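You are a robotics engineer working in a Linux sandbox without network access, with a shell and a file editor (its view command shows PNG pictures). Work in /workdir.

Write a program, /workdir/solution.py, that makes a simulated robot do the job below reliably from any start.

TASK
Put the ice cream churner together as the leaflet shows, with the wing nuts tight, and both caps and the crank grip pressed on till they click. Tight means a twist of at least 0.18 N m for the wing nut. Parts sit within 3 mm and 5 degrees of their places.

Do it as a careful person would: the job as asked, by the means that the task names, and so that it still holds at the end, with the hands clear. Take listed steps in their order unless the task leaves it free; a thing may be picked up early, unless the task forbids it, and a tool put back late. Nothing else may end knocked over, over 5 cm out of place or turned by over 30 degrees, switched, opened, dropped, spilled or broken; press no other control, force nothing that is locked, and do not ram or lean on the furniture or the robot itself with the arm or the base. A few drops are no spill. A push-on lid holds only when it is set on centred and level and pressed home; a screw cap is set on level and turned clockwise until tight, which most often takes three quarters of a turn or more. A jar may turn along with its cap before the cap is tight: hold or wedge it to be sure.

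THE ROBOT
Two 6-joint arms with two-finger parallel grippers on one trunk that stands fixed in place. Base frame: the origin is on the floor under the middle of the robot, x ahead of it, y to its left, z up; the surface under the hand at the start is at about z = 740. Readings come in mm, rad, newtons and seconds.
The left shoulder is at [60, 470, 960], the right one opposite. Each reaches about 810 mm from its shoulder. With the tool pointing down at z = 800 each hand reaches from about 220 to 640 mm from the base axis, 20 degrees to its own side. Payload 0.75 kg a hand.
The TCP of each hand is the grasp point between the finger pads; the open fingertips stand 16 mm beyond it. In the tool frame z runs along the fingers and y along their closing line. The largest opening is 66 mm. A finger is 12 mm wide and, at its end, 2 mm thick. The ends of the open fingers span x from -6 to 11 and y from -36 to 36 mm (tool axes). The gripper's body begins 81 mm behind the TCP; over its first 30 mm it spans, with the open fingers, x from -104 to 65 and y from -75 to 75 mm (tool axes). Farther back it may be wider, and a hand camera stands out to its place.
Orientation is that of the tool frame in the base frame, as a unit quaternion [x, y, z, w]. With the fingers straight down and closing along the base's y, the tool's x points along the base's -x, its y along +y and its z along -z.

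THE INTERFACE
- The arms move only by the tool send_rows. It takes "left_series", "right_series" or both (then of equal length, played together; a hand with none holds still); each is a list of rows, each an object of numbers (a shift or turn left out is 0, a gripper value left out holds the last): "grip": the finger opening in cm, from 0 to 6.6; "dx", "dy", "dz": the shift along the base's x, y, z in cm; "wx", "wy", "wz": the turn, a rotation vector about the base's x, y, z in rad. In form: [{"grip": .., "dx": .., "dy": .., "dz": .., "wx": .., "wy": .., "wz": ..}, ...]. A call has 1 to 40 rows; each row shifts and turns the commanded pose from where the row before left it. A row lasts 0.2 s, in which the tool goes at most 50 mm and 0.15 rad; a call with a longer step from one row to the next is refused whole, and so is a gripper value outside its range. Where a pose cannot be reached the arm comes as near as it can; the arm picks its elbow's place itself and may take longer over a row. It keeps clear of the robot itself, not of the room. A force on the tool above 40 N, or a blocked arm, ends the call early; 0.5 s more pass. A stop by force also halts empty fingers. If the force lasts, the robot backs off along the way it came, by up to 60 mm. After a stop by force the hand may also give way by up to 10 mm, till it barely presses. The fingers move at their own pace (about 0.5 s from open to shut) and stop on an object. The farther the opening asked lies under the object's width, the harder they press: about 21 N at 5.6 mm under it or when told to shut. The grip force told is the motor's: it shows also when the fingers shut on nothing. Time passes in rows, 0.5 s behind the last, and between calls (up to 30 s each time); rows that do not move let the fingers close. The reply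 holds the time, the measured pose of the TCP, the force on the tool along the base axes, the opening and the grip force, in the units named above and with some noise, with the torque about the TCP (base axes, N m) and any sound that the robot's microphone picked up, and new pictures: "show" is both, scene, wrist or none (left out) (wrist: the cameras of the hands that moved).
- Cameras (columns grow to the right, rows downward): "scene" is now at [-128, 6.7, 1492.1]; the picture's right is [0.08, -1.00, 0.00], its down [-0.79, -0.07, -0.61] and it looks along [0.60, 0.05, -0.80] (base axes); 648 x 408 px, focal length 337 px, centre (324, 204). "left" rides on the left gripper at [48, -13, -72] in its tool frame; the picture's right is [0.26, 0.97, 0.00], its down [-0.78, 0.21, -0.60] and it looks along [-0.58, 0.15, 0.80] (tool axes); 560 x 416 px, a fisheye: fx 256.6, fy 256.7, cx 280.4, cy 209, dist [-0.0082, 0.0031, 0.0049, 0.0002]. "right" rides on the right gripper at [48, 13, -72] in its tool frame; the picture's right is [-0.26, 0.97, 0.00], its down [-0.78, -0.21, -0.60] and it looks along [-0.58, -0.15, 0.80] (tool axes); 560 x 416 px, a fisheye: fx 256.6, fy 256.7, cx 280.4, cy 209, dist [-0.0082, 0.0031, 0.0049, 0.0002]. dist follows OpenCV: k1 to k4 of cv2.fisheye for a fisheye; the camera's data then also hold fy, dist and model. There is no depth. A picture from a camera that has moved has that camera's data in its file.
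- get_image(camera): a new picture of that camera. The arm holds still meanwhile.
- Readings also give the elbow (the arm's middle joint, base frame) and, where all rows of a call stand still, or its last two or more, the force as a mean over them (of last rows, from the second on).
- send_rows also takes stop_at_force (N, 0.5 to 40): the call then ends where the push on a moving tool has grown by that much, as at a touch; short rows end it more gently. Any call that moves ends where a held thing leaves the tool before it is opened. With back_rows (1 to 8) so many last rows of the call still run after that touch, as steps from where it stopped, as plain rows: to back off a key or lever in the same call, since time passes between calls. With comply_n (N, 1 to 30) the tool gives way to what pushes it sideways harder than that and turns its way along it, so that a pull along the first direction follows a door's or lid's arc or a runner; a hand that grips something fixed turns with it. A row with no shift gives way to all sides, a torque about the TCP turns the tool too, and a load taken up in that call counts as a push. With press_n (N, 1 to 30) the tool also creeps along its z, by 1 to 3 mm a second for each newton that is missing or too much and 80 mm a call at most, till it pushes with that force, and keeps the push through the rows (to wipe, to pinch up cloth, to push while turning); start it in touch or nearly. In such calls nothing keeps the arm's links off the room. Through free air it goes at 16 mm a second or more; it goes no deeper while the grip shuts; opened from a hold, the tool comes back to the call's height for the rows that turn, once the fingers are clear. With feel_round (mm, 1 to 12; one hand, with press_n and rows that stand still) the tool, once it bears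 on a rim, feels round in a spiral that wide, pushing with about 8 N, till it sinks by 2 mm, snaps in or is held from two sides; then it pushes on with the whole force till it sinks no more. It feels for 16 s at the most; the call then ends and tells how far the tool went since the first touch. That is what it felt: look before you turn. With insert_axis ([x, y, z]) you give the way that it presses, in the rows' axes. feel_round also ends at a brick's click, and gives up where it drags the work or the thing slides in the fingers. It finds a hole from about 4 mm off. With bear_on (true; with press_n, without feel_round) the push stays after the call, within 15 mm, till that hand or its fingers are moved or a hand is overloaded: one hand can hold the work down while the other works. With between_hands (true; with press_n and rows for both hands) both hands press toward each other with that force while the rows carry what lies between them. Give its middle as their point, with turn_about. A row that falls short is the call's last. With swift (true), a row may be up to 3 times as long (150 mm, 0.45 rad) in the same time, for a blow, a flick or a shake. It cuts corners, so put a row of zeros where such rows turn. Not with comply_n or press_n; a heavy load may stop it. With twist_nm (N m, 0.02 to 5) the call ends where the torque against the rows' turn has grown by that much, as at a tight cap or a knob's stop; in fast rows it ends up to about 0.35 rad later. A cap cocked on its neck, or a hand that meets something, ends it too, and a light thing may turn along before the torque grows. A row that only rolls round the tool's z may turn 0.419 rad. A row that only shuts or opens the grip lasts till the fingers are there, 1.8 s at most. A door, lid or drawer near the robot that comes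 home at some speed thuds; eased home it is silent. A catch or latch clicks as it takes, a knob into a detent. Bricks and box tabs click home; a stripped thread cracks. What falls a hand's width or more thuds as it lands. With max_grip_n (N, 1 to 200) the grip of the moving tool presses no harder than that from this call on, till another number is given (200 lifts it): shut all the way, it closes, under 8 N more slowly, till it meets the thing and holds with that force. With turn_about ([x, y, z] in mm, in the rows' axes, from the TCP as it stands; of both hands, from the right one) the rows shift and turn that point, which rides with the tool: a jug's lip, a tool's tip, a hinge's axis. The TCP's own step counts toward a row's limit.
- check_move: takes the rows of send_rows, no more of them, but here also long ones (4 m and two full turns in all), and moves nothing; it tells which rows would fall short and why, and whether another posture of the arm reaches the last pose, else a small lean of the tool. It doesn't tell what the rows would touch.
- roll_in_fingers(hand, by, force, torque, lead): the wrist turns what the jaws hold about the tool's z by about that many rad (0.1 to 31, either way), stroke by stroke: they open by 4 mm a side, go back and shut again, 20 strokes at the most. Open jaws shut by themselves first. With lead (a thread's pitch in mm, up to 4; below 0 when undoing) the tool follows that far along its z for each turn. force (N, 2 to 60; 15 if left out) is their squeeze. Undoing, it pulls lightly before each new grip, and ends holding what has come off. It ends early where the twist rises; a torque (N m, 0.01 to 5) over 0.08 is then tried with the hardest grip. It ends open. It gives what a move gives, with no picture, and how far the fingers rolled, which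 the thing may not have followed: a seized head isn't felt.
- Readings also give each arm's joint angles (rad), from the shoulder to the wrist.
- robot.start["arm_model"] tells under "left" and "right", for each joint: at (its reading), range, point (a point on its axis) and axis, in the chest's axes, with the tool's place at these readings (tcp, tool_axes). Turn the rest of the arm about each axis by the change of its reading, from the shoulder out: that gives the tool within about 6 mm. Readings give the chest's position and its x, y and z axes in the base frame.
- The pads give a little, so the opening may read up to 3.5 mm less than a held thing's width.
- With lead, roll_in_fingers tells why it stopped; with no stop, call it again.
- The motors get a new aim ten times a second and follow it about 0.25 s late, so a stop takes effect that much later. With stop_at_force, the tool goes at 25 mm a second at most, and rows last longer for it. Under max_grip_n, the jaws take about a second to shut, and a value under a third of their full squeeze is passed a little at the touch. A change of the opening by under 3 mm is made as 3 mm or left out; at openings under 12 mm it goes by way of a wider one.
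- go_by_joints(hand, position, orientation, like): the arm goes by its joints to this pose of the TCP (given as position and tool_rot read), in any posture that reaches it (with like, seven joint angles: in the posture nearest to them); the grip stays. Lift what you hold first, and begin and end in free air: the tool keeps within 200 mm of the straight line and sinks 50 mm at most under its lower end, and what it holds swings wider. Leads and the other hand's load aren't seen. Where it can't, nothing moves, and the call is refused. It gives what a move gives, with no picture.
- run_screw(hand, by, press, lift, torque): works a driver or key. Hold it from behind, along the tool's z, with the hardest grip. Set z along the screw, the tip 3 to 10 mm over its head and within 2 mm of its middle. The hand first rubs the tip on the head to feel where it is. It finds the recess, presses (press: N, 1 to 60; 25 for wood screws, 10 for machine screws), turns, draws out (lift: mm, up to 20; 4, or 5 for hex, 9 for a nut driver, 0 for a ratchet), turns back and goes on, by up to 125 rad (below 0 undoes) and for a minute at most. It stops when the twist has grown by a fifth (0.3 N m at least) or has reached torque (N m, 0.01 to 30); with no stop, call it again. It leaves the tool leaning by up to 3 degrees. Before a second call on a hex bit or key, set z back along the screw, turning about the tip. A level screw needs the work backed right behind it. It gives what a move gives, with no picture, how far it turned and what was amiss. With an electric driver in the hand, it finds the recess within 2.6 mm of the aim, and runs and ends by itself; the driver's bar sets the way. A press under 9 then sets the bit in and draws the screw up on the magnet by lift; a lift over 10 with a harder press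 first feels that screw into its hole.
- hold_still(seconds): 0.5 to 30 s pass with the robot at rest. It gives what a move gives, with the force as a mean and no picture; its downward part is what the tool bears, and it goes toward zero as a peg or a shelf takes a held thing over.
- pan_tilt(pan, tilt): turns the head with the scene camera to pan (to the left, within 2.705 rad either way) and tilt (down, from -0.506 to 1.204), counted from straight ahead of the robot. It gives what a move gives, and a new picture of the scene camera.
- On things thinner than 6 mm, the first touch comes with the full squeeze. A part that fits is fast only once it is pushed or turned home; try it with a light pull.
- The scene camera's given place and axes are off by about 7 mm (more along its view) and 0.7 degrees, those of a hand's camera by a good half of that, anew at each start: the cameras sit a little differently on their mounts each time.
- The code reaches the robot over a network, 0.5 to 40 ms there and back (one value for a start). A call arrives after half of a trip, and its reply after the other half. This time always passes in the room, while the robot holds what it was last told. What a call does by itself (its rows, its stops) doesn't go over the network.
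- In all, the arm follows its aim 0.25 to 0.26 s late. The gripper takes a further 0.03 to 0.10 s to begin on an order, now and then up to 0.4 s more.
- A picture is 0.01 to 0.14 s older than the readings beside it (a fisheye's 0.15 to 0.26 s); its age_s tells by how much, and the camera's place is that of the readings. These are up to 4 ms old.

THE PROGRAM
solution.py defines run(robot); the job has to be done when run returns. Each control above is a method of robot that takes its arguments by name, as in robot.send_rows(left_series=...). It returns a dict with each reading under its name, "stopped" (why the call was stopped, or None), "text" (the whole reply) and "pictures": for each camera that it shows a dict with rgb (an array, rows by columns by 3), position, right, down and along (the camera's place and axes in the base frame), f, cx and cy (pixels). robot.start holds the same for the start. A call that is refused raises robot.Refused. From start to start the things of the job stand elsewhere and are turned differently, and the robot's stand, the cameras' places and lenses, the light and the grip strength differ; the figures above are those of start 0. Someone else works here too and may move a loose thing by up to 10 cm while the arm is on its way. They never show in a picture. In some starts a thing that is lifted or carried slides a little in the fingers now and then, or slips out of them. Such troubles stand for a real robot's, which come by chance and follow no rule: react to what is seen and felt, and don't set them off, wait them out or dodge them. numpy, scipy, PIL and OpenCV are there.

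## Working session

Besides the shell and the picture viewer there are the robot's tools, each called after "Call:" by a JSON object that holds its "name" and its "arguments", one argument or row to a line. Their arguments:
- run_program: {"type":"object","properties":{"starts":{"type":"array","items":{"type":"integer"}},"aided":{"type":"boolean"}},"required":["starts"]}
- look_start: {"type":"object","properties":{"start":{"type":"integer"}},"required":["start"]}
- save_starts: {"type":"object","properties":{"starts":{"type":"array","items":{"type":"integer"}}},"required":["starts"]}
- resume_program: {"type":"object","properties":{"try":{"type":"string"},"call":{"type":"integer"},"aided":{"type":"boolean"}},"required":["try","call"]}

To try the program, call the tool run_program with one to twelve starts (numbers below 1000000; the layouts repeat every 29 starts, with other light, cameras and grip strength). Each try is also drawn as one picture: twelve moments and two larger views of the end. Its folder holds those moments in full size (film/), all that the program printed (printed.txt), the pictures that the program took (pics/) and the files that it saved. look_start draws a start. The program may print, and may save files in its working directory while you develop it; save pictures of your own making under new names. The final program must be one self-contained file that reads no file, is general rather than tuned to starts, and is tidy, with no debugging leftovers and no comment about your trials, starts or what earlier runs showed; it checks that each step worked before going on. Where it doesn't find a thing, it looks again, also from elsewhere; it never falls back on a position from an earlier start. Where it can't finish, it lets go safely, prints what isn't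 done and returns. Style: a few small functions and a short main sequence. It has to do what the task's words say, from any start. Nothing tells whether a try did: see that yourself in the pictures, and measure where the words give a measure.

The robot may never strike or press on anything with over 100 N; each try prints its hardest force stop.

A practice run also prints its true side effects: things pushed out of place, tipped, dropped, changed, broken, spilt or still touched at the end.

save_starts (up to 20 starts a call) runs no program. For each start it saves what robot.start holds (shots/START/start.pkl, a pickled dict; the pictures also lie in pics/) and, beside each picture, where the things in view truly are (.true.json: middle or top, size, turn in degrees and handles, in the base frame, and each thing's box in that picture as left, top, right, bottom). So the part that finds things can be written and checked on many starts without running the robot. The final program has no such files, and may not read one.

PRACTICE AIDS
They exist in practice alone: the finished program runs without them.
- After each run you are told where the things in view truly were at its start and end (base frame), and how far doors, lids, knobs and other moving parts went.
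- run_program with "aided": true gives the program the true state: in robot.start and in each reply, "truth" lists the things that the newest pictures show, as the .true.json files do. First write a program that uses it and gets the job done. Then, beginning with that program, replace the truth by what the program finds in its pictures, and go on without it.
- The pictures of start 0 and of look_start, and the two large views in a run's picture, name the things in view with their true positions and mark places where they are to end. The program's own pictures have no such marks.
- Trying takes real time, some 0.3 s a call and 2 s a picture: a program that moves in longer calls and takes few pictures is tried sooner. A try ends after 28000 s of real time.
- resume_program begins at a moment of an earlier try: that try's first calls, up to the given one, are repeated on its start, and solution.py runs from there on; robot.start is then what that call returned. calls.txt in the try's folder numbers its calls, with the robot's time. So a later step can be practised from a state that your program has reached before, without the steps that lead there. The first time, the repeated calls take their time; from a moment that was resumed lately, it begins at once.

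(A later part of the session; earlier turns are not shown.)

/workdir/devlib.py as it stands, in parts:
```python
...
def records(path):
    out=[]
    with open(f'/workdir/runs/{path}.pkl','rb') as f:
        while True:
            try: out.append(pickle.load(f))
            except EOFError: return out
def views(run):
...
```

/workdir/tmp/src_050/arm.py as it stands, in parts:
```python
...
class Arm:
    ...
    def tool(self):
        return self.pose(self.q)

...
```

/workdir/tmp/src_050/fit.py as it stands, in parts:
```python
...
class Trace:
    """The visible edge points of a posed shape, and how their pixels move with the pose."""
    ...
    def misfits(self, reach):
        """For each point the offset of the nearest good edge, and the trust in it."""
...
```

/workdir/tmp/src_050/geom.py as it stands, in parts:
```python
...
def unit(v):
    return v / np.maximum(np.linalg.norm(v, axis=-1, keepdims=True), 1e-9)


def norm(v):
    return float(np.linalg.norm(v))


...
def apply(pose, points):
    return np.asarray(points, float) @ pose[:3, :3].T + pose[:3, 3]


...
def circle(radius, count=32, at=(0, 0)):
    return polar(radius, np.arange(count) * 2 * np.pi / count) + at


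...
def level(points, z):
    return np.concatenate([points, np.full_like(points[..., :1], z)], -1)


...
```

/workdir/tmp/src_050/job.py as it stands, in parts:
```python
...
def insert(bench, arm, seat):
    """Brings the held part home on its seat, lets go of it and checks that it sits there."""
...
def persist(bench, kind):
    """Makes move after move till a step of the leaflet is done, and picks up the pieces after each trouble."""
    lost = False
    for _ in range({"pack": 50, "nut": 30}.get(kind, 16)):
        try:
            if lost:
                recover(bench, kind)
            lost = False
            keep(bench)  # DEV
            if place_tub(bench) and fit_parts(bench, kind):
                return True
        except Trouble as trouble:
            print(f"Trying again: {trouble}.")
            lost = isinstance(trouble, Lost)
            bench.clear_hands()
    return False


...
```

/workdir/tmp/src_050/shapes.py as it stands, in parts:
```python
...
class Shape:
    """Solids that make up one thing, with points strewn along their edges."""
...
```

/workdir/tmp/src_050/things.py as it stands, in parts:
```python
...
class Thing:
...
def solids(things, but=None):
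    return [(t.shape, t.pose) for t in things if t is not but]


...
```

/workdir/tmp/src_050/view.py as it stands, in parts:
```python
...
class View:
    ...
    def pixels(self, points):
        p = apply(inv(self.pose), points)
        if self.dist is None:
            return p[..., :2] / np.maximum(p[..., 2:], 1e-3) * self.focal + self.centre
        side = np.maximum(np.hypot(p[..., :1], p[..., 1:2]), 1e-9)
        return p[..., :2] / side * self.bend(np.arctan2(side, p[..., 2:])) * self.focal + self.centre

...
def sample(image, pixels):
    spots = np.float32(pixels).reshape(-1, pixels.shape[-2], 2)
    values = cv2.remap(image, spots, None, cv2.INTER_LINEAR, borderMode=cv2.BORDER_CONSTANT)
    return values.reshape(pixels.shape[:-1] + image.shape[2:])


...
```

```bash
cd /workdir && export OMP_NUM_THREADS=1 OPENBLAS_NUM_THREADS=1 && cat > o1.py <<'EOF'
from devlib import *
from job import *
import glob
for run in sys.argv[1:]:
    try: V=views(run)
    except FileNotFoundError: continue
    out=[]
    for n,v in V.items():
        G=[p for k,p in v.things if k=='grip']
        if not G: continue
        p=v.tool@inv(v.hold) if v.held=='grip' else G[0]
        eye=apply(inv(p),v.pose[:3,3])
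        if norm(eye)>190: continue
        th=Thing('grip',p)
        oth=[(SHAPES[k],q) for k,q in v.things if k!='grip']
        f=Fit(v,th.shape,p,(2,2,2,0.05,0.05,0.05),oth)
        if f.score<0.37: continue
        p=f.pose; eye=apply(inv(p),v.pose[:3,3])
        end=45*(eye[2]>22.5); d=eye-Z*end; cos=abs(unit(d)[2])*(not 0<eye[2]<45)
        tone=v.tone.mean(2)
        mid=sample(tone,v.pixels(apply(p,level(np.r_[circle(1,4),circle(2.2,8)],end))))
        rim=sample(tone,v.pixels(apply(p,level(circle(6,12),end))))
        th=Thing('grip',p); 
        sign, votes = Shape(th.shape.solids[-1], spacing=0.5), np.zeros(2)
        for i, turn in enumerate(ALIKE['grip']):
            pose=Fit([v], sign, p@turn, (1, 1, 0.5, 0, 0, 0), oth, wide=False).pose
            tr=Trace(v, sign, pose, [(th.shape, pose), *oth], 2000)
            if len(tr.index): votes[i]=(tr.misfits(1.2)[1]-0.2)@tr.lengths
        out.append('%d%s %s cos%.2f d%.0f r%.2f old%+.0f'%(n,'H' if v.held=='grip' else '','top' if end else 'HOLE',cos,norm(d),np.percentile(mid,30)/np.median(rim),votes[0]-votes[1]))
    print(run); print('   '+'\n   '.join(out[:7]))
EOF
python3 o1.py 042_start37 042_start39 042_start41 042_start43 042_start56 052_start46 052_start48 052_start49 052_start50 052_start51 2>&1 | head -100
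```

```text
/workdir/o1.py:29: RuntimeWarning: invalid value encountered in scalar divide
  out.append('%d%s %s cos%.2f d%.0f r%.2f old%+.0f'%(n,'H' if v.held=='grip' else '','top' if end else 'HOLE',cos,norm(d),np.percentile(mid,30)/np.median(rim),votes[0]-votes[1]))
042_start37
   43 HOLE cos0.24 d170 r0.69 old+48
   51 HOLE cos0.32 d128 r0.64 old+87
   64 top cos0.74 d106 r0.99 old+120
   73H top cos0.89 d86 r1.02 old+36
   76H top cos0.89 d85 r1.00 old+53
   83 top cos0.95 d120 r1.00 old+70
   96 top cos0.85 d79 r1.00 old+143
042_start39
   718 HOLE cos0.00 d99 r0.95 old+11
   729 HOLE cos0.33 d124 r0.80 old+50
   737 HOLE cos0.35 d118 r0.00 old+18
   863 top cos0.50 d153 r1.00 old+67
   871 top cos0.54 d142 r1.01 old+77
   892 HOLE cos0.00 d100 r0.99 old+19
   899 HOLE cos0.00 d102 r0.97 old+27
042_start41
   617 HOLE cos0.83 d125 r1.01 old-31
   625 HOLE cos0.81 d126 r0.99 old-8
   628 HOLE cos0.74 d185 r0.95 old-12
   636 HOLE cos0.76 d179 r0.99 old+0
   831 top cos0.00 d132 r0.96 old+33
   835 top cos0.00 d136 r0.91 old+24
   846H top cos0.00 d99 r0.88 old+29
042_start43
   898 top cos0.00 d143 r0.97 old+34
   905H top cos0.00 d101 r0.93 old+61
   908H top cos0.00 d101 r0.96 old+64
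   910H top cos0.00 d101 r0.97 old+57
   913H top cos0.00 d101 r0.94 old+58
   920 top cos0.19 d99 r1.06 old+92
   935 top cos0.83 d151 r1.00 old+28
042_start56
   411 HOLE cos0.46 d180 r0.64 old+11
   414 HOLE cos0.42 d169 r0.63 old+16
   424 HOLE cos0.78 d144 r0.48 old+6
   431 HOLE cos0.78 d143 r0.49 old+0
   604 HOLE cos0.45 d178 r0.72 old+71
   613 HOLE cos0.48 d172 r0.98 old+9
   616 HOLE cos0.77 d142 r0.50 old+2
052_start46
   42 top cos0.00 d137 r1.01 old+31
   50H top cos0.00 d104 r0.92 old+61
   53H top cos0.00 d105 r0.93 old+86
   60 top cos0.21 d108 r1.01 old+88
   572 top cos0.43 d167 r0.98 old+27
   606 top cos0.49 d153 r0.99 old+74
   614 top cos0.40 d144 r1.00 old+88
052_start48
   72 HOLE cos0.00 d131 r1.08 old+21
   79 HOLE cos0.00 d128 r1.10 old+13
   393 top cos0.00 d118 rnan old+8
   615 HOLE cos0.00 d187 r1.02 old+12
   778 HOLE cos0.41 d183 r0.92 old+27
   786 HOLE cos0.43 d174 r0.84 old+31
   847H top cos0.00 d97 r0.97 old+89
052_start49
   463 HOLE cos0.00 d149 r0.98 old+25
   470 HOLE cos0.00 d136 r0.99 old+12
   494 top cos0.50 d150 r1.04 old+75
   504 top cos0.52 d138 r1.17 old+58
   948 top cos0.69 d95 r0.74 old+50
   957H top cos0.88 d76 r0.63 old-27
   960H top cos0.88 d76 r0.44 old+70
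052_start50
   269 top cos0.39 d114 rnan old-7
   1032 top cos0.57 d103 r1.03 old+71
   1041H top cos0.76 d77 r1.00 old+46
   1044H top cos0.78 d75 r1.00 old+150
   1046H top cos0.78 d75 r0.99 old+119
   1048H top cos0.78 d75 r0.99 old+141
   1052H top cos0.78 d76 r0.98 old+124
052_start51
   1025 HOLE cos0.18 d147 r0.92 old+43
   1033 HOLE cos0.19 d138 r0.93 old+36
   1055 top cos0.21 d132 r0.98 old+68
   1064H top cos0.29 d98 r0.99 old+100
   1066H top cos0.29 d98 r1.00 old+82
   1073 top cos0.22 d124 r0.98 old+84
   1077 top cos0.03 d138 r1.00 old+55
```

```bash
cd /workdir && export OMP_NUM_THREADS=1 OPENBLAS_NUM_THREADS=1 && cat slips.py; grep -h -c "" /dev/null; for r in runs/03[7-9]* runs/04[0-2]* runs/051* runs/052*; do echo "$r: $(grep -h 'Trying' $r/printed.txt | sed 's/Trying again: //' | cut -c1-70 | tr '\n' '|' | cut -c1-600)"; done
```

```text
from devlib import *
from job import *
import glob
for p in sorted(glob.glob('runs/0[3-9]*_start*/sends.pkl')):
    run=p.split('/')[1]
    if int(run[:3])<int(sys.argv[1]): continue
    R=records(run+'/sends'); 
    for i,d in enumerate(R):
        if d['stopped'] and 'left the tool' in d['stopped']:
            j=i-1
            while j>0 and R[j]['held']: j-=1
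            z0=forward(R[j]['side'],R[j]['q'])[:3,3]; T=forward(d['side'],d['q']); end=forward(d['side'],d['aims'][-1])
            print(run,d['n'],R[i-1]['held'] or '?','calls since grasp',i-j,'moved',T[:3,3]-z0,'goal',end[:3,3]-z0,'tilt %.0f'%np.degrees(np.arccos(-T[2,2])),'rows',len(d['aims']),'dt %.1f'%(d['t']-R[j]['t']),d['stopped'][:60],'|',d['text'].partition('heard:')[2][:20])
0
runs/037_start0: the nut sits askew in the fingers. @ 72|the nut sits askew in the fingers. @ 89|the fingers missed the pack. @ 187|the fingers missed the pack. @ 198|the fingers missed the pack. @ 209|the fingers missed the pack. @ 279|the fingers missed the pack. @ 293|the pack lies otherwise than thought. @ 299|the nut is not on its stud. @ 499|
runs/037_start1: the bridge is not where it was. @ 422|the bridge is not where it was. @ 484|out of reach. @ 546|out of reach. @ 609|out of reach. @ 671|stopped in row 7 (right hand): the held thing left the tool; the comma|the fingers missed the nut. @ 803|the fingers missed the nut. @ 814|
runs/037_start2: stopped in row 8 (left hand): the force on the tool passed its limit a|the bridge is not where it was. @ 451|the nut is not on its stud. @ 549|the nut is not on its stud. @ 621|stopped in row 5 (right hand): the held thing left the tool; the comma|stopped in row 4 (right hand): the held thing left the tool; the comma|stopped in row 5 (right hand): the held thing left the tool; the comma|stopped in row 5 (right hand): the held thing left the tool; the comma|
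runs/037_start9: the grip is not where it was. @ 60|the can is not where it was. @ 297|the tub is not where it was. @ 430|the tub is not where it was. @ 491|the tub is not where it was. @ 551|the tub is not where it was. @ 611|the tub is not where it was. @ 671|the fingers missed the nut. @ 776|
runs/038_start2: the fingers missed the nut. @ 496|the fingers missed the nut. @ 513|the fingers missed the nut. @ 530|the fingers missed the nut. @ 661|the fingers missed the nut. @ 708|no nut is to be seen. @ 711|no nut is to be seen. @ 748|no nut is to be seen. @ 785|
runs/039_start2: the small gear does not go home. @ 729|the bridge is not where it was. @ 753|the bridge is not where it was. @ 814|stopped in row 8 (right hand): the arm was blocked (hand on something |stopped in row 9 (right hand): the arm was blocked (hand on something |the small gear is not seen in the fingers. @ 991|the small gear is not seen in the fingers. @ 1050|the small gear is not seen in the fingers. @ 1109|
runs/040_start32: stopped in row 5 (left hand): the held thing left the tool; the comman|stopped in row 5 (left hand): the held thing left the tool; the comman|the dasher is not seen in the fingers. @ 401|the fingers missed the nut. @ 554|the nut lies otherwise than thought. @ 560|stopped in row 5 (right hand): the held thing left the tool; the comma|the nut is not seen in the fingers. @ 654|the fingers missed the nut. @ 725|the nut lies otherwise than thought. @ 731|the fingers missed the nut. @ 744|the nut lies otherwise than thought. @ 750|the fingers missed the nut. @ 760|the fingers missed the nut. @ 772|t
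runs/040_start33: 
runs/040_start35: the nut sits askew in the fingers. @ 148|the fingers missed the nut. @ 165|stopped in row 4 (left hand): the held thing left the tool; the comman|the hand is held up. @ 292|the hand is held up. @ 359|the hand is held up. @ 423|the hand is held up. @ 487|the hand is held up. @ 551|the hand is held up. @ 613|the hand is held up. @ 678|the hand is held up. @ 743|
runs/040_start36: the fingers missed the nut. @ 599|the nut lies otherwise than thought. @ 606|the nut lies otherwise than thought. @ 610|the fingers missed the nut. @ 641|the nut lies otherwise than thought. @ 647|the fingers missed the nut. @ 661|the fingers missed the nut. @ 676|the fingers missed the nut. @ 691|the nut lies otherwise than thought. @ 697|the fingers missed the nut. @ 709|the nut lies otherwise than thought. @ 715|the fingers missed the nut. @ 725|the nut lies otherwise than thought. @ 731|the fingers missed the nut. @ 765|the nut lies otherwise than thought. @ 771|the fingers missed the nut.
runs/041_start32: stopped in row 5 (left hand): the held thing left the tool; the comman|stopped in row 5 (left hand): the held thing left the tool; the comman|stopped in row 18 (left hand): the held thing left the tool; the comma|the lid is not where it was. @ 456|stopped in row 6 (right hand): the held thing left the tool; the comma|the nut is not on its stud. @ 900|the nut is not to be seen. @ 955|the nut is not to be seen. @ 998|the nut is not to be seen. @ 1042|the nut is not to be seen. @ 1085|the nut is not to be seen. @ 1128|
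runs/041_start37: the nut sits askew in the fingers. @ 95|the nut sits askew in the fingers. @ 113|the nut sits askew in the fingers. @ 131|the nut sits askew in the fingers. @ 149|the nut sits askew in the fingers. @ 168|the nut sits askew in the fingers. @ 189|the nut sits askew in the fingers. @ 207|the nut sits askew in the fingers. @ 226|the nut sits askew in the fingers. @ 244|the nut sits askew in the fingers. @ 263|the nut sits askew in the fingers. @ 281|
runs/041_start39: the nut sits askew in the fingers. @ 551|the nut sits askew in the fingers. @ 569|the nut sits askew in the fingers. @ 587|the nut is not seen in the fingers. @ 607|the fingers missed the nut. @ 656|the fingers missed the nut. @ 670|the fingers missed the nut. @ 683|the fingers missed the nut. @ 695|the nut sits askew in the fingers. @ 708|the nut sits askew in the fingers. @ 726|the fingers missed the nut. @ 743|
runs/041_start41: stopped in row 4 (left hand): the held thing left the tool; the comman|the pack is not to be seen. @ 248|the pack is not to be seen. @ 291|the pack is not to be seen. @ 334|the pack is not to be seen. @ 377|the pack is not to be seen. @ 420|the pack is not to be seen. @ 463|the pack is not to be seen. @ 506|the pack is not to be seen. @ 549|the pack is not to be seen. @ 592|the pack is not to be seen. @ 635|
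runs/042_start37: the churner is not where it was. @ 211|the hand is held up. @ 287|the hand is held up. @ 404|stopped in row 24 (right hand): the held thing left the tool; the comm|
runs/042_start39: the hand is held up. @ 240|the hand is held up. @ 320|the hand is held up. @ 417|the black cap does not click. @ 1155|the black cap does not click. @ 1228|
runs/042_start41: the hand is held up. @ 190|stopped in row 5 (left hand): the held thing left the tool; the comman|the grip lies otherwise than thought. @ 831|the black cap does not click. @ 896|the black cap does not click. @ 975|the white cap does not click. @ 1087|the white cap does not click. @ 1160|the white cap does not click. @ 1234|
runs/042_start42: the nut is not where it was. @ 108|stopped in row 7 (left hand): the held thing left the tool; the comman|there is no way to take the pack. @ 423|there is no way to take the pack. @ 460|there is no way to take the pack. @ 497|there is no way to take the pack. @ 534|there is no way to take the pack. @ 571|there is no way to take the pack. @ 608|there is no way to take the pack. @ 667|there is no way to take the pack. @ 704|there is no way to take the pack. @ 741|
runs/042_start43: the bridge does not go home. @ 421|stopped in row 5 (right hand): the held thing left the tool; the comma|
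runs/042_start56: the nut sits askew in the fingers. @ 382|
runs/051_start44: the pack does not go home.|the bridge sits askew in the fingers.|
runs/051_start45: the bridge does not go home.|the hand is held up.|the hand is held up.|
runs/052_start46: 
runs/052_start47: stopped in row 4 (left hand): the held thing left the tool; the comman|the fingers missed the pack's stub. @ 288|the fingers missed the pack's stub. @ 303|the fingers missed the pack's stub. @ 314|the fingers missed the pack's stub. @ 325|the fingers missed the pack's stub. @ 336|the fingers missed the pack's stub. @ 347|the fingers missed the pack's stub. @ 362|the fingers missed the pack's stub. @ 373|the fingers missed the pack's stub. @ 388|the fingers missed the pack's stub. @ 402|the fingers missed the pack's stub. @ 417|the fingers missed the pack's stub. @ 429|
runs/052_start48: the nut sits askew in the fingers. @ 583|
runs/052_start49: the fingers missed the lid. @ 389|the lid is not where it was. @ 395|stopped in row 8 (right hand): the held thing left the tool; the comma|the grip does not go in. @ 1001|the grip does not go in. @ 1069|the grip does not go in. @ 1136|the grip does not go in. @ 1202|the grip does not go in. @ 1270|the grip does not go in. @ 1345|the grip does not go in. @ 1418|the grip does not go in. @ 1493|the grip does not go in. @ 1569|the grip does not go in. @ 1643|
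runs/052_start50: stopped in row 8 (right hand): the held thing left the tool; the comma|the fingers missed the nut. @ 573|the nut is not where it was. @ 579|the white cap does not click. @ 1129|the white cap is not on its pin. @ 1138|the white cap does not click. @ 1187|the white cap is not on its pin. @ 1196|the white cap does not click. @ 1243|the white cap is not on its pin. @ 1252|the white cap does not click. @ 1300|the white cap does not click. @ 1318|the white cap does not click. @ 1336|the white cap does not click. @ 1354|
runs/052_start51: the large gear is not where it was. @ 43|stopped in row 6 (left hand): the held thing left the tool; the comman|the fingers missed the pack's stub. @ 325|the pack lies otherwise than thought. @ 331|the fingers missed the pack's stub. @ 343|the pack lies otherwise than thought. @ 349|stopped in row 7 (left hand): the held thing left the tool; the comman|the fingers missed the pack's stub. @ 415|the pack lies otherwise than thought. @ 421|
```

```bash
cd /workdir && sed -n "$(grep -n 'STATE 1086' runs/052_start50/printed.txt | cut -d: -f1),+90p" runs/052_start50/printed.txt; grep -n HEARD runs/052_start50/printed.txt; ls runs/052_start50
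```

```text
STATE 1086 real 3397 s cpu 445 s rss 654
carry 1086 white cap right 0.28 [ 457.85 -324.26  748.  ]
  see 1089 white cap 0.59 [ 0.87  0.59  0.44 -0.   -0.02  0.  ]
  shut 13.9 15 [0.72 0.33 0.74] 25.9
  hold 1097 0.66 [-0.23 -0.21  0.44  0.16  0.06  0.02] 13.9
  hold 1099 0.56 [ 0.    0.12 -0.    0.1   0.03 -0.13] 13.9
  hold 1101 0.58 [-0.23 -0.99 -2.26  1.21  1.38  0.67] 13.9
  hold 1103 0.49 [-0.01  0.03  0.04 -0.04 -0.   -0.03] 13.9
  churner 0.44 [-0.1  -0.12  0.09 -0.    0.04 -0.06] 2
  see 1103 bridge 0.53 [ 0.1  -0.17  0.1   0.16 -0.03 -0.07]
  hold 1105 0.52 [ 0.03 -0.1  -0.04 -0.06 -0.01 -0.04] 13.9
  over 13 [-1.14  0.26 11.64  0.12  0.19 -0.13]
  sink 1.0 [ 0.66  0.68  0.92 -0.08 -0.   -0.06] [2.4, 4.1, 2.9]
  press 14 [-0.03 -0.26  0.92 -0.11  0.16 -0.14] False
  press 20 [-0.44 -0.36 -1.89 -0.19  0.37 -0.16] False
  churner 0.48 [ 0.29  0.04  0.09 -0.01 -0.    0.03] 2
  see 1113 white cap 0.53 [-0.46 -0.13  1.03 -0.02  0.01 -0.  ]
STATE 1113 real 3484 s cpu 448 s rss 654
  churner 0.39 [ 0.31  1.44  0.1  -0.02  0.   -0.33] 2
  see 1119 white cap 0.54 [ 0.01  0.24  1.59 -0.03 -0.09  0.  ]
  press 18 [ 0.07 -0.74  0.23 -0.17  0.24 -0.  ] False
  press 26 [-0.43 -1.45 -1.56 -0.41  0.31  0.02] False
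  press 32 [-0.04 -1.35 -1.57 -0.35  0.2   0.07] False
  press 37 [-0.01 -1.22 -1.56 -0.26  0.16  0.07] False
Trying again: the white cap does not click. @ 1129
STATE 1132 real 3562 s cpu 450 s rss 654
  churner 0.41 [ 0.09 -0.06 -0.16 -0.03  0.01  0.03] 2
  see 1138 white cap 0.35 [-0.05 -0.49 -1.4   0.03  0.04 -0.01]
Trying again: the white cap is not on its pin. @ 1138
  churner 0.37 [-0.2  -0.14  0.01 -0.02  0.   -0.29] 2
  see 1144 white cap 0.52 [ 0.34  0.81  1.05  5.07 -3.47  0.  ]
  see 1144 white cap 0.52 [ 0.36  0.81 -3.92  5.14 -3.59  0.  ]
  see 1144 white cap 0.52 [ 0.35  0.8  -7.9   5.14 -3.48  0.  ]
  fished white cap 0.52 1.05 0.11 False
STATE 1144 real 3586 s cpu 453 s rss 654
carry 1144 white cap right 0.29 [356.52 -85.26 926.81]
  see 1147 white cap 0.61 [-0.68 -0.54  1.46 -0.14 -0.77  0.  ]
  shut 13.9 15 [ 0.06  0.19 -0.89] 25.5
  hold 1154 0.58 [-0.37  0.18 -1.52  0.15 -0.09  0.28] 13.9
  hold 1157 0.58 [ 0.07  0.14  0.01  0.08  0.03 -0.04] 13.9
  hold 1159 0.54 [-0.06 -0.12 -0.02 -0.    0.02 -0.02] 13.9
  hold 1161 0.41 [ 0.12  0.01 -0.06 -0.01  0.01  0.05] 13.9
  churner 0.46 [-0.41 -1.45  0.19 -0.02  0.03  0.43] 2
  see 1161 bridge 0.52 [-0.15  0.13  0.01  0.09 -0.03  0.08]
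  hold 1164 0.42 [-0.01 -0.03 -0.04 -0.    0.01 -0.  ] 13.9
  over 13 [ 0.42 -0.2  12.72 -0.07 -0.   -0.05]
  sink 1.0 [ 0.29 -0.47  2.32 -0.05 -0.09  0.04] [-2.3, -3.3, -1.1]
  press 14 [-0.36 -0.26  2.14 -0.04  0.2  -0.04] False
  press 20 [-0.45 -0.34  0.23 -0.18  0.4  -0.1 ] False
  churner 0.48 [0.28 0.23 0.03 0.01 0.01 0.19] 1
  see 1172 white cap 0.56 [-0.24 -0.42  1.11 -0.02  0.01 -0.  ]
STATE 1172 real 3688 s cpu 456 s rss 654
  churner 0.4 [ 0.17  1.5   0.05 -0.02  0.01 -0.62] 2
  see 1178 white cap 0.57 [ 0.22  0.12  1.39 -0.03 -0.08  0.  ]
  press 18 [ 0.17 -0.93  0.23 -0.6   0.48 -0.2 ] False
  press 26 [-0.54 -1.56 -1.27 -0.71  0.55 -0.19] False
  press 32 [-0.21 -1.56 -1.25 -0.52  0.41 -0.2 ] False
  press 37 [-0.21 -1.46 -1.27 -0.49  0.39 -0.2 ] False
Trying again: the white cap does not click. @ 1187
STATE 1190 real 3768 s cpu 458 s rss 654
  churner 0.37 [ 0.07 -0.13  0.07 -0.01  0.    0.22] 2
  see 1196 white cap 0.36 [-0.71 -0.23 -1.28  0.02  0.04 -0.01]
Trying again: the white cap is not on its pin. @ 1196
  churner 0.4 [ 0.01 -0.27  0.03 -0.01  0.01  0.12] 2
  see 1202 white cap 0.57 [ 0.39  0.85  1.03  5.09 -3.86  0.  ]
  see 1202 white cap 0.57 [ 0.39  0.84 -3.95  5.09 -3.86  0.  ]
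  see 1202 white cap 0.57 [ 0.39  0.83 -7.93  5.11 -3.86  0.  ]
  fished white cap 0.57 1.04 0.11 False
STATE 1202 real 3791 s cpu 462 s rss 654
carry 1202 white cap right 0.29 [356.47 -85.22 926.81]
  see 1205 white cap 0.61 [-1.08 -0.43  1.51  0.55 -0.21  0.  ]
  shut 14.1 15 [ 0.57  0.23 -0.82] 26.0
  hold 1212 0.6 [-0.25 -0.4  -2.17 -0.24 -0.11  0.01] 14.1
  hold 1214 0.61 [ 0.25 -0.07 -0.08  0.03 -0.15  0.11] 14.1
  hold 1216 0.59 [ 1.5   0.06  3.09  0.19 -0.19  0.89] 14.1
  hold 1218 0.62 [-1.69  0.2  -3.8   0.97 -0.89  0.85] 14.1
  churner 0.46 [-1.21 -0.48  0.01 -0.01  0.    0.17] 2
  see 1218 bridge 0.55 [ 0.16  0.07  0.07 -0.81  0.34  0.07]
  hold 1220 0.52 [-0.05 -0.05 -0.07 -0.01  0.06 -0.01] 14.1
  over 13 [-0.17  0.15 13.21  0.11  0.01  0.08]
  sink 1.0 [-0.19 -0.33  1.28 -0.11  0.07  0.07] [-4.1, -3.4, -0.9]
  press 14 [-0.36 -0.05  0.99 -0.17  0.09  0.04] False
  press 20 [-0.28 -0.37 -2.24 -0.5   0.24  0.04] False
  churner 0.49 [ 0.37  0.03  0.23 -0.    0.    0.02] 1
  see 1228 white cap 0.54 [-1.53 -0.18  1.33  0.    0.03  0.  ]
STATE 1228 real 3875 s cpu 465 s rss 654
  churner 0.4 [ 0.89  0.52  0.07 -0.02 -0.01 -0.23] 2
  see 1234 white cap 0.51 [ 0.89  0.1   1.   -0.02 -0.05  0.  ]
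  press 18 [ 0.88 -1.91  0.45 -0.38  0.29 -0.3 ] False
  press 26 [ 0.21 -2.68 -1.46 -0.56  0.41 -0.29] False
  press 32 [ 0.98 -2.49 -1.38 -0.38  0.26 -0.37] False
477:  HEARD 1055  snap
494:  HEARD 1082  snap
calls.txt
film
film.png
m1004.state
m1029.state
m1059.state
m1086.state
m1113.state
m113.state
m1132.state
m1144.state
m1172.state
m1190.state
m1202.state
m1228.state
m1246.state
m1258.state
m1284.state
m1303.state
m1321.state
m1339.state
m134.state
m153.state
m168.state
m184.state
m220.state
m255.state
m293.state
m317.state
m355.state
m395.state
m433.state
m475.state
m530.state
m560.state
m576.state
m617.state
m638.state
m666.state
m777.state
m801.state
m823.state
m852.state
m964.state
pics
printed.txt
sends.pkl
solution.py
views.pkl
```

```bash
cd /workdir && export OMP_NUM_THREADS=1 OPENBLAS_NUM_THREADS=1 && for r in 052_start46 052_start48 052_start51 042_start41 042_start43; do echo == $r; sed -n "$(grep -n 'carry .* white cap' runs/$r/printed.txt | tail -1| cut -d: -f1),+40p" runs/$r/printed.txt | grep -E "over|sink|press|HEARD|see .* white|push"; done; python3 - <<'EOF'
import sys; sys.path.insert(0,'/workdir')
from devlib import *
for d in records('052_start50/sends'):
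    if 1104<d['n']<1112 or 1122<d['n']<1130: print(d['n'],d['w'],d['text'][-250:].replace('\n',' | '))
EOF
RAW=1 PAD=40 python3 v.py 052_start50 "white cap" 1089 1105 1113 1119 1138 1144
```

```text
== 052_start46
  see 887 white cap 0.78 [-0.53 -0.05  0.14  0.    0.02  0.  ]
  over 13 [ 0.17 -0.53 11.83 -0.29  0.02 -0.04]
  sink 1.0 [ 1.1   1.1   3.1   0.13 -0.16 -0.04] [-0.6, -0.6, 1.1]
  press 14 [ 1.13  0.53  3.    0.04 -0.21 -0.03] False
  HEARD 906  snap
  press 20 [ 1.16  0.16  1.61 -0.33 -0.09 -0.03] True
  see 910 white cap 0.66 [ 0.53  0.01  0.89 -0.    0.02 -0.  ]
== 052_start48
  see 898 white cap 0.61 [-0.68  0.46  0.01  0.02  0.02  0.  ]
  over 13 [-0.04 -0.32 10.73 -0.16  0.14 -0.73]
  sink 1.0 [ 0.47  0.52  1.81 -0.03 -0.1  -0.09] [1.4, 3.8, 1.5]
  press 14 [ 0.62 -0.    1.59  0.1   0.02 -0.35] False
  HEARD 918  snap
  press 20 [ 0.14 -0.67  0.39 -0.01  0.24 -0.51] True
  see 922 white cap 0.66 [ 0.46 -0.09  0.43 -0.01 -0.02 -0.  ]
== 052_start51
  see 1138 white cap 0.79 [ 0.5   0.28  0.09 -0.    0.01 -0.  ]
  over 13 [ 0.07  0.66 12.84  0.18 -0.27  0.21]
  sink 1.0 [-0.01 -0.67  3.3  -0.05 -0.06 -0.04] [-2.1, -3.8, -0.5]
  press 14 [ 0.07 -1.15  3.28 -0.23  0.02 -0.05] False
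  HEARD 1160  snap
  press 20 [ 0.19 -1.44  2.17 -0.29  0.14 -0.11] True
  see 1164 white cap 0.67 [ 0.74 -0.91  0.79  0.   -0.01 -0.01]
== 042_start41
  see 1283 white cap 0.5 [-0.53  0.67  0.07  0.    0.   -0.  ]
  over 13 [ 2.28 -0.91 12.03 -5.43 -8.8   2.64]
  over 13 [ 0.58 -0.04 23.81  1.87 11.01  0.46]
  HEARD 1308  snap
  sink 1.0 [ 3.02 -0.19 11.66  0.6  -0.7  -0.19] [0.2, -0.1, 9.1]
  push [ 1.84 -1.85 11.46  0.04 -0.13 -0.21]
  over 13 [-0.66  0.99  3.1   2.1  -0.39  1.01]
  over 13 [-2.32 -0.17 11.43 -0.82 -0.78  0.31]
  sink 1.0 [-2.26 -0.17  2.11  0.    0.1  -0.46] [-3.8, -3.2, 4.0]
  see 1325 white cap 0.54 [-0.01 -0.53  0.9  -0.02 -0.02  0.  ]
== 042_start43
  see 956 white cap 0.73 [ 1.1  -0.1   0.09 -0.01  0.01  0.  ]
  over 13 [-0.44 -0.44 10.84 -0.46 -0.3  -0.01]
  sink 1.0 [ 0.04  0.04  1.43 -0.22  0.12 -0.13] [0.0, 0.7, 1.9]
  press 14 [ 0.22 -0.33  1.34 -0.22 -0.02 -0.13]  None
  HEARD 976  snap
  press 20 [-0.62 -0.97  0.51 -0.48  0.14 -0.08]  snap None
  see 980 white cap 0.6 [ 0.04 -0.42  0.25 -0.01 -0.    0.  ]
1105 [-0.5   0.1   1.9  -0.04 -0.02 -0.09] .052, 1.415, 2.353] | right_elbow: [171.9, -319.9, 1202.0] | right joints allow a turn about the tool's z of: [0.698, -5.411] | chest position: [-0.0, -0.0, 960.0] | chest axes: [[1.0, 0.0, 0.0], [0.0, 1.0, 0.0], [0.0, 0.0, 1.0]] | head pan, tilt: [0.0, 0.901]
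1106 [ 2.4   4.1   2.9   0.02  0.   -0.05] .388, 2.353] | right_elbow: [174.1, -318.0, 1200.0] | right joints allow a turn about the tool's z of: [0.698, -5.411] | chest position: [-0.1, -0.0, 960.0] | chest axes: [[1.0, 0.0, 0.0001], [0.0, 1.0, 0.0], [-0.0001, 0.0, 1.0]] | head pan, tilt: [0.0, 0.901]
1107 [ 0.7   2.1   2.4  -0.09  0.07 -0.02] .058, 1.388, 2.353] | right_elbow: [174.1, -318.0, 1200.0] | right joints allow a turn about the tool's z of: [0.698, -5.411] | chest position: [-0.0, -0.0, 960.0] | chest axes: [[1.0, 0.0, 0.0], [0.0, 1.0, 0.0], [0.0, 0.0, 1.0]] | head pan, tilt: [0.0, 0.901]
1108 [-3.5  -4.9   0.9   0.15 -0.04  0.  ] .056, 1.388, 2.353] | right_elbow: [172.9, -319.1, 1199.9] | right joints allow a turn about the tool's z of: [0.698, -5.411] | chest position: [-0.0, -0.0, 960.0] | chest axes: [[1.0, 0.0, 0.0], [0.0, 1.0, 0.0], [0.0, 0.0, 1.0]] | head pan, tilt: [0.0, 0.901]
1109 [ 1.    2.1   1.2  -0.06  0.02 -0.03] .054, 1.384, 2.353] | right_elbow: [173.9, -318.0, 1199.9] | right joints allow a turn about the tool's z of: [0.698, -5.411] | chest position: [-0.0, -0.0, 960.0] | chest axes: [[1.0, 0.0, 0.0], [0.0, 1.0, 0.0], [0.0, 0.0, 1.0]] | head pan, tilt: [0.0, 0.901]
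1110 [ 1.3   0.8   1.6  -0.02  0.08  0.  ] .058, 1.381, 2.353] | right_elbow: [173.9, -318.0, 1199.9] | right joints allow a turn about the tool's z of: [0.698, -5.411] | chest position: [-0.0, -0.0, 960.0] | chest axes: [[1.0, 0.0, 0.0], [0.0, 1.0, 0.0], [0.0, 0.0, 1.0]] | head pan, tilt: [0.0, 0.901]
1111 [ 0.    1.6  -1.   -0.04 -0.04 -0.03] .058, 1.456, 2.353] | right_elbow: [172.0, -320.0, 1201.9] | right joints allow a turn about the tool's z of: [0.698, -5.411] | chest position: [-0.0, -0.0, 960.0] | chest axes: [[1.0, 0.0, 0.0], [0.0, 1.0, 0.0], [0.0, 0.0, 1.0]] | head pan, tilt: [0.0, 0.901]
1123 [-1.4  -0.3   2.1   0.05 -0.07 -0.07] 0.03, 1.192, 0.063] | right_elbow: [157.9, -340.0, 1219.2] | right joints allow a turn about the tool's z of: [2.967, -2.967] | chest position: [-0.0, -0.0, 960.0] | chest axes: [[1.0, 0.0, 0.0], [0.0, 1.0, 0.0], [0.0, 0.0, 1.0]] | head pan, tilt: [0.0, 0.901]
1124 [-2.5  -1.7  -1.3  -0.06  0.03 -0.03] .031, 1.182, 0.063] | right_elbow: [157.9, -340.0, 1219.2] | right joints allow a turn about the tool's z of: [2.967, -3.142] | chest position: [-0.0, -0.0, 960.0] | chest axes: [[1.0, 0.0, 0.0], [0.0, 1.0, 0.0], [0.0, 0.0, 1.0]] | head pan, tilt: [0.0, 0.901]
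1125 [ 0.1   0.2   2.7  -0.09  0.07  0.  ] 0.03, 1.178, 0.063] | right_elbow: [158.7, -339.9, 1219.0] | right joints allow a turn about the tool's z of: [2.967, -2.967] | chest position: [-0.0, -0.0, 960.0] | chest axes: [[1.0, 0.0, 0.0], [0.0, 1.0, 0.0], [0.0, 0.0, 1.0]] | head pan, tilt: [0.0, 0.901]
1126 [-1.3  -0.8   3.2  -0.08  0.03 -0.02] .178, 0.063] | right_elbow: [158.7, -339.9, 1219.0] | right joints allow a turn about the tool's z of: [2.967, -2.967] | chest position: [-0.0, -0.0, 960.0] | chest axes: [[1.0, 0.0, 0.0001], [0.0, 1.0, 0.0], [-0.0001, 0.0, 1.0]] | head pan, tilt: [0.0, 0.901]
1127 [-1.   -1.8   7.3  -0.01  0.09 -0.05] .175, 0.063] | right_elbow: [158.7, -339.9, 1219.0] | right joints allow a turn about the tool's z of: [2.967, -2.967] | chest position: [-0.1, -0.0, 960.0] | chest axes: [[1.0, 0.0, 0.0001], [0.0, 1.0, 0.0], [-0.0001, 0.0, 1.0]] | head pan, tilt: [0.0, 0.901]
1128 [ 0.9   1.5   6.8  -0.15  0.14 -0.01] .173, 0.063] | right_elbow: [158.7, -339.9, 1219.0] | right joints allow a turn about the tool's z of: [2.967, -2.967] | chest position: [-0.1, -0.0, 960.0] | chest axes: [[1.0, 0.0, 0.0001], [0.0, 1.0, 0.0], [-0.0001, 0.0, 1.0]] | head pan, tilt: [0.0, 0.901]
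1129 [-1.   -0.3  -1.8  -0.04 -0.05 -0.03] .031, 1.251, 0.061] | right_elbow: [157.0, -342.9, 1221.1] | right joints allow a turn about the tool's z of: [2.967, -2.967] | chest position: [-0.0, -0.0, 960.0] | chest axes: [[1.0, 0.0, 0.0], [0.0, 1.0, 0.0], [0.0, 0.0, 1.0]] | head pan, tilt: [0.0, 0.901]Traceback (most recent call last):
  File "/workdir/v.py", line 11, in <module>
    k,p=min(T,key=lambda t:norm(t[1][:3,3]-v.tool[:3,3]))
        ~~~^^^^^^^^^^^^^^^^^^^^^^^^^^^^^^^^^^^^^^^^^^^^^^
ValueError: min() iterable argument is empty
```

View /workdir/tmp/a.png

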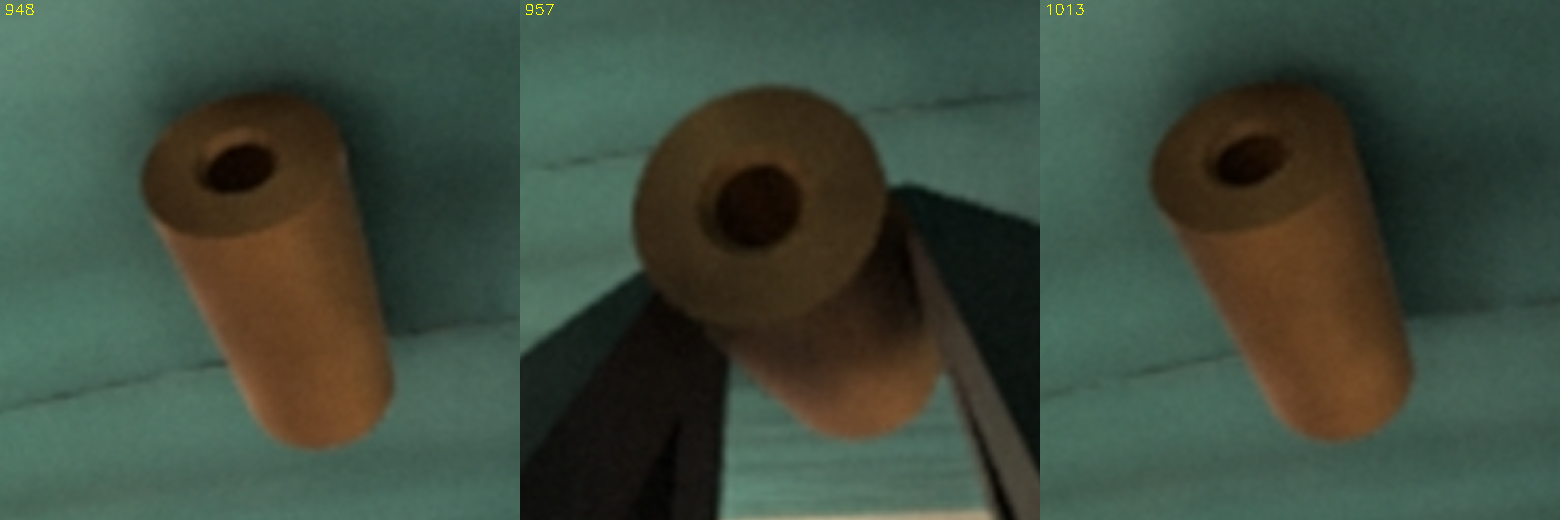

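```bash
cd /workdir && export OMP_NUM_THREADS=1 OPENBLAS_NUM_THREADS=1 && RAW=1 PAD=45 python3 v.py 052_start50 "white cap" 1089 1105 1113 1119 1138 1178; sed -n "$(grep -n 'carry .* dasher' runs/052_start50/printed.txt | tail -1| cut -d: -f1),+75p" runs/052_start50/printed.txt | grep -vE "hold|churner"; sed -n "$(grep -n 'carry .* small gear' runs/052_start50/printed.txt | tail -1| cut -d: -f1),+45p" runs/052_start50/printed.txt | grep -vE "hold|churner"
```

```text
carry 395 dasher left 0.86 [524.68 297.55 826.  ]
  see 399 dasher 0.55 [0.58 1.26 0.52 0.04 0.07 0.08]
  shut 8.7 10 [ 0.69 -0.72  0.71] 26.2
  see 416 can 0.56 [-0.06  0.42 -0.07  0.01  0.02 -0.  ]
  over 114 [  0.88  -0.5  113.91  -0.05  -0.4    0.38]
  sink 101.0 [ -3.27  -0.34 102.51   0.19   0.1   -0.67] [-5.1, 8.2, -3.0]
  sink 81.91 [-0.88 -0.96 85.7  -0.07 -0.19 -0.24] [0.9, -2.2, 1.6]
  push [-4.52  6.17 72.98  1.64  0.71 -0.32]
  sink 61.31 [-0.96 -1.87 62.75 -0.   -0.1  -0.55] [3.4, -5.5, 2.2]
  sink 40.7 [-1.95 -1.16 40.67  0.11  0.06 -0.39] [1.5, -0.9, 0.0]
  sink 20.1 [-0.94 -0.47 20.01  0.06 -0.   -0.39] [2.2, -1.2, 0.9]
  sink -0.5 [-0.85 -2.42  2.45 -0.25  0.   -0.26] [2.3, -3.6, 0.4]
  home [-1.11 -2.98  2.03 -0.31  0.19  5.04]
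  see 433 dasher 0.45 [ 0.49 -1.99  0.28 -0.03  0.01  3.6 ]
STATE 433 real 1383 s cpu 302 s rss 654
carry 433 lid left 0.82 [333.01 326.37 753.  ]
  see 436 lid 0.74 [ 0.37 -0.76  0.14 -0.02 -0.02 -0.  ]
  shut 24.7 25.4 [-0.08 -0.21 -0.14] 26.0
  see 453 can 0.5 [ 0.63 -0.07  0.77 -0.   -0.04  0.  ]
  over 70 [-3.35  4.07 60.91  1.09  0.67 -0.64]
  over 70 [-0.58  1.12 67.9   0.36  0.16 -0.5 ]
  sink 57.0 [ 0.23 -0.73 57.16 -0.04  0.11 -0.01] [1.5, -1.9, -0.1]
  sink 42.08 [ 1.   -1.42 47.31 -0.18 -0.13 -0.26] [2.4, -3.7, 3.5]
  push [-2.16  3.46 33.01  1.62  0.98 -0.29]
  sink 27.0 [-0.25 -1.38 23.01  0.16  0.36 -0.16] [5.7, -8.5, 0.2]
  sink 1.0 [ 0.43 -2.11  6.05 -0.37 -0.18 -0.34] [0.7, -0.5, 1.8]
  push [-0.62  0.7   1.6   0.58  0.28 -0.35]
  sink -0.5 [ 0.06 -1.47  1.96 -0.05  0.21 -0.11] [2.0, -2.6, 1.9]
  home [ 0.01 -1.12  1.99  1.54  0.69 -0.93]
  see 475 lid 0.69 [-1.17 -0.68  1.38 -0.    0.02  0.  ]
STATE 475 real 1488 s cpu 306 s rss 654
carry 475 bridge right 0.58 [ 627.28 -228.64  773.28]
  see 479 bridge 0.6 [ 0.35  0.5   0.6   0.04 -0.64  0.17]
  shut 29.6 30 [ 0.71 -0.95  0.39] 25.8
Trying again: stopped in row 8 (right hand): the held thing left the tool; the commanded pose is now the measured one. @ 489
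stock [('large gear', 0.58), ('bridge', 0.1), ('small gear', 0.47), ('grip', 0.55), ('white cap', 0.57), ('black cap', 0.47), ('nut', 0.52), ('nut', 0.45)]
  found bridge 0.59 [ 573.42 -234.98  770.05] 0.2
  found nut 0.44 [543.54 -73.49 746.22] 1.69
  found rest 0.62 [ 601.53 -279.48  746.25] 0.0
STATE 530 real 1629 s cpu 329 s rss 654
carry 530 bridge right 0.42 [ 573.42 -234.98  770.05]
  see 533 bridge 0.71 [-0.68  1.26  0.86  0.47 -0.27 -0.  ]
  shut 29.6 30 [ 0.2  -0.26  0.56] 26.3
  see 547 tub 0.38 [ 0.43  0.37  0.46  0.03 -0.04  0.14]
  over 42 [-0.72  0.2  40.97 -0.14  0.18 -0.12]
  sink 29.0 [-0.12 -0.26 27.47 -0.28  0.08  0.22] [2.1, 2.3, -1.6]
  sink 7.0 [-0.79 -0.44  7.47 -0.2   0.18  0.15] [-3.1, -4.4, -2.5]
  sink 1.0 [-0.51 -0.14  1.   -0.19  0.28  0.12] [-2.3, -2.4, -2.4]
  sink -0.5 [-0.57 -0.22 -0.83 -0.15  0.22  0.12] [-4.2, -4.5, -4.1]
  home [ 0.22  0.3  -2.72  2.44 -0.79  0.47]
carry 964 small gear right 0.28 [ 451.46 -430.69  750.  ]
  see 968 small gear 0.64 [ 0.02  0.52  0.63  0.02  0.03 -0.48]
  shut 17.7 19 [0.99 0.16 0.5 ] 26.0
  see 982 bridge 0.51 [ 0.5   0.   -0.49 -0.36  0.21  0.03]
  over 34 [ 0.62 -0.56 33.82 -0.2  -0.3  -0.32]
  sink 21.0 [-0.92  0.41 20.75 -0.05  0.13  0.04] [-1.1, -1.0, 0.3]
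  sink 8.0 [ 1.17  1.85 17.58  0.88 -0.69  0.05] [-0.7, -0.9, 5.7]
  push [-0.34 -0.15 16.34 -0.07  0.06  0.14]
  over 21 [-1.07 -2.14 21.48 -5.49  3.54  2.21]
  over 21 [-0.15 -1.61 18.26 -2.5   1.99 -0.21]
  sink 8.0 [ 0.29 -0.4   6.47 -0.46  0.33 -0.23] [2.8, 4.0, 0.1]
  sink -0.5 [ 0.05 -0.27  1.58 -0.12  0.06 -0.26] [0.4, 1.0, 3.5]
  home [ 0.19 -0.35  1.72 -0.45 -0.32 -0.74]
  see 1004 small gear 0.59 [-0.54 -0.55  1.47  0.04 -0.03 -0.14]
STATE 1004 real 3157 s cpu 433 s rss 654
carry 1004 large gear right 0.42 [ 383.79 -252.55  754.64]
  see 1007 large gear 0.69 [ 0.53  0.24  0.21 -0.   -0.02 -0.15]
  shut 19.7 21 [ 0.29 -0.6   0.73] 26.0
  see 1018 bridge 0.68 [-0.59 -0.54  0.67  0.16  0.   -0.59]
  over 33 [-0.39 -0.74 31.82 -0.38  0.14 -0.01]
  sink 20.0 [-0.23 -0.38 20.62 -0.04 -0.07  0.13] [-0.7, 0.9, -1.2]
  sink 1.0 [-0.24 -0.65  1.8  -0.06 -0.1  -0.15] [-2.1, -1.5, -2.3]
  sink -0.5 [ 0.26 -0.07  1.01  0.05 -0.22  0.04] [1.9, 1.9, 0.8]
  home [ 0.28 -0.06  0.92  0.19 -0.19  0.04]
  see 1029 large gear 0.68 [ 0.04  0.12 -0.   -0.   -0.01  0.04]
STATE 1029 real 3221 s cpu 436 s rss 654
carry 1029 grip right 10.53 [621.36 -56.94 749.5 ]
  see 1032 grip 0.68 [-0.26  0.52  0.59  0.01 -0.04  0.06]
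  shut 17.9 19 [ 0.36 -0.54  0.55] 25.8
```

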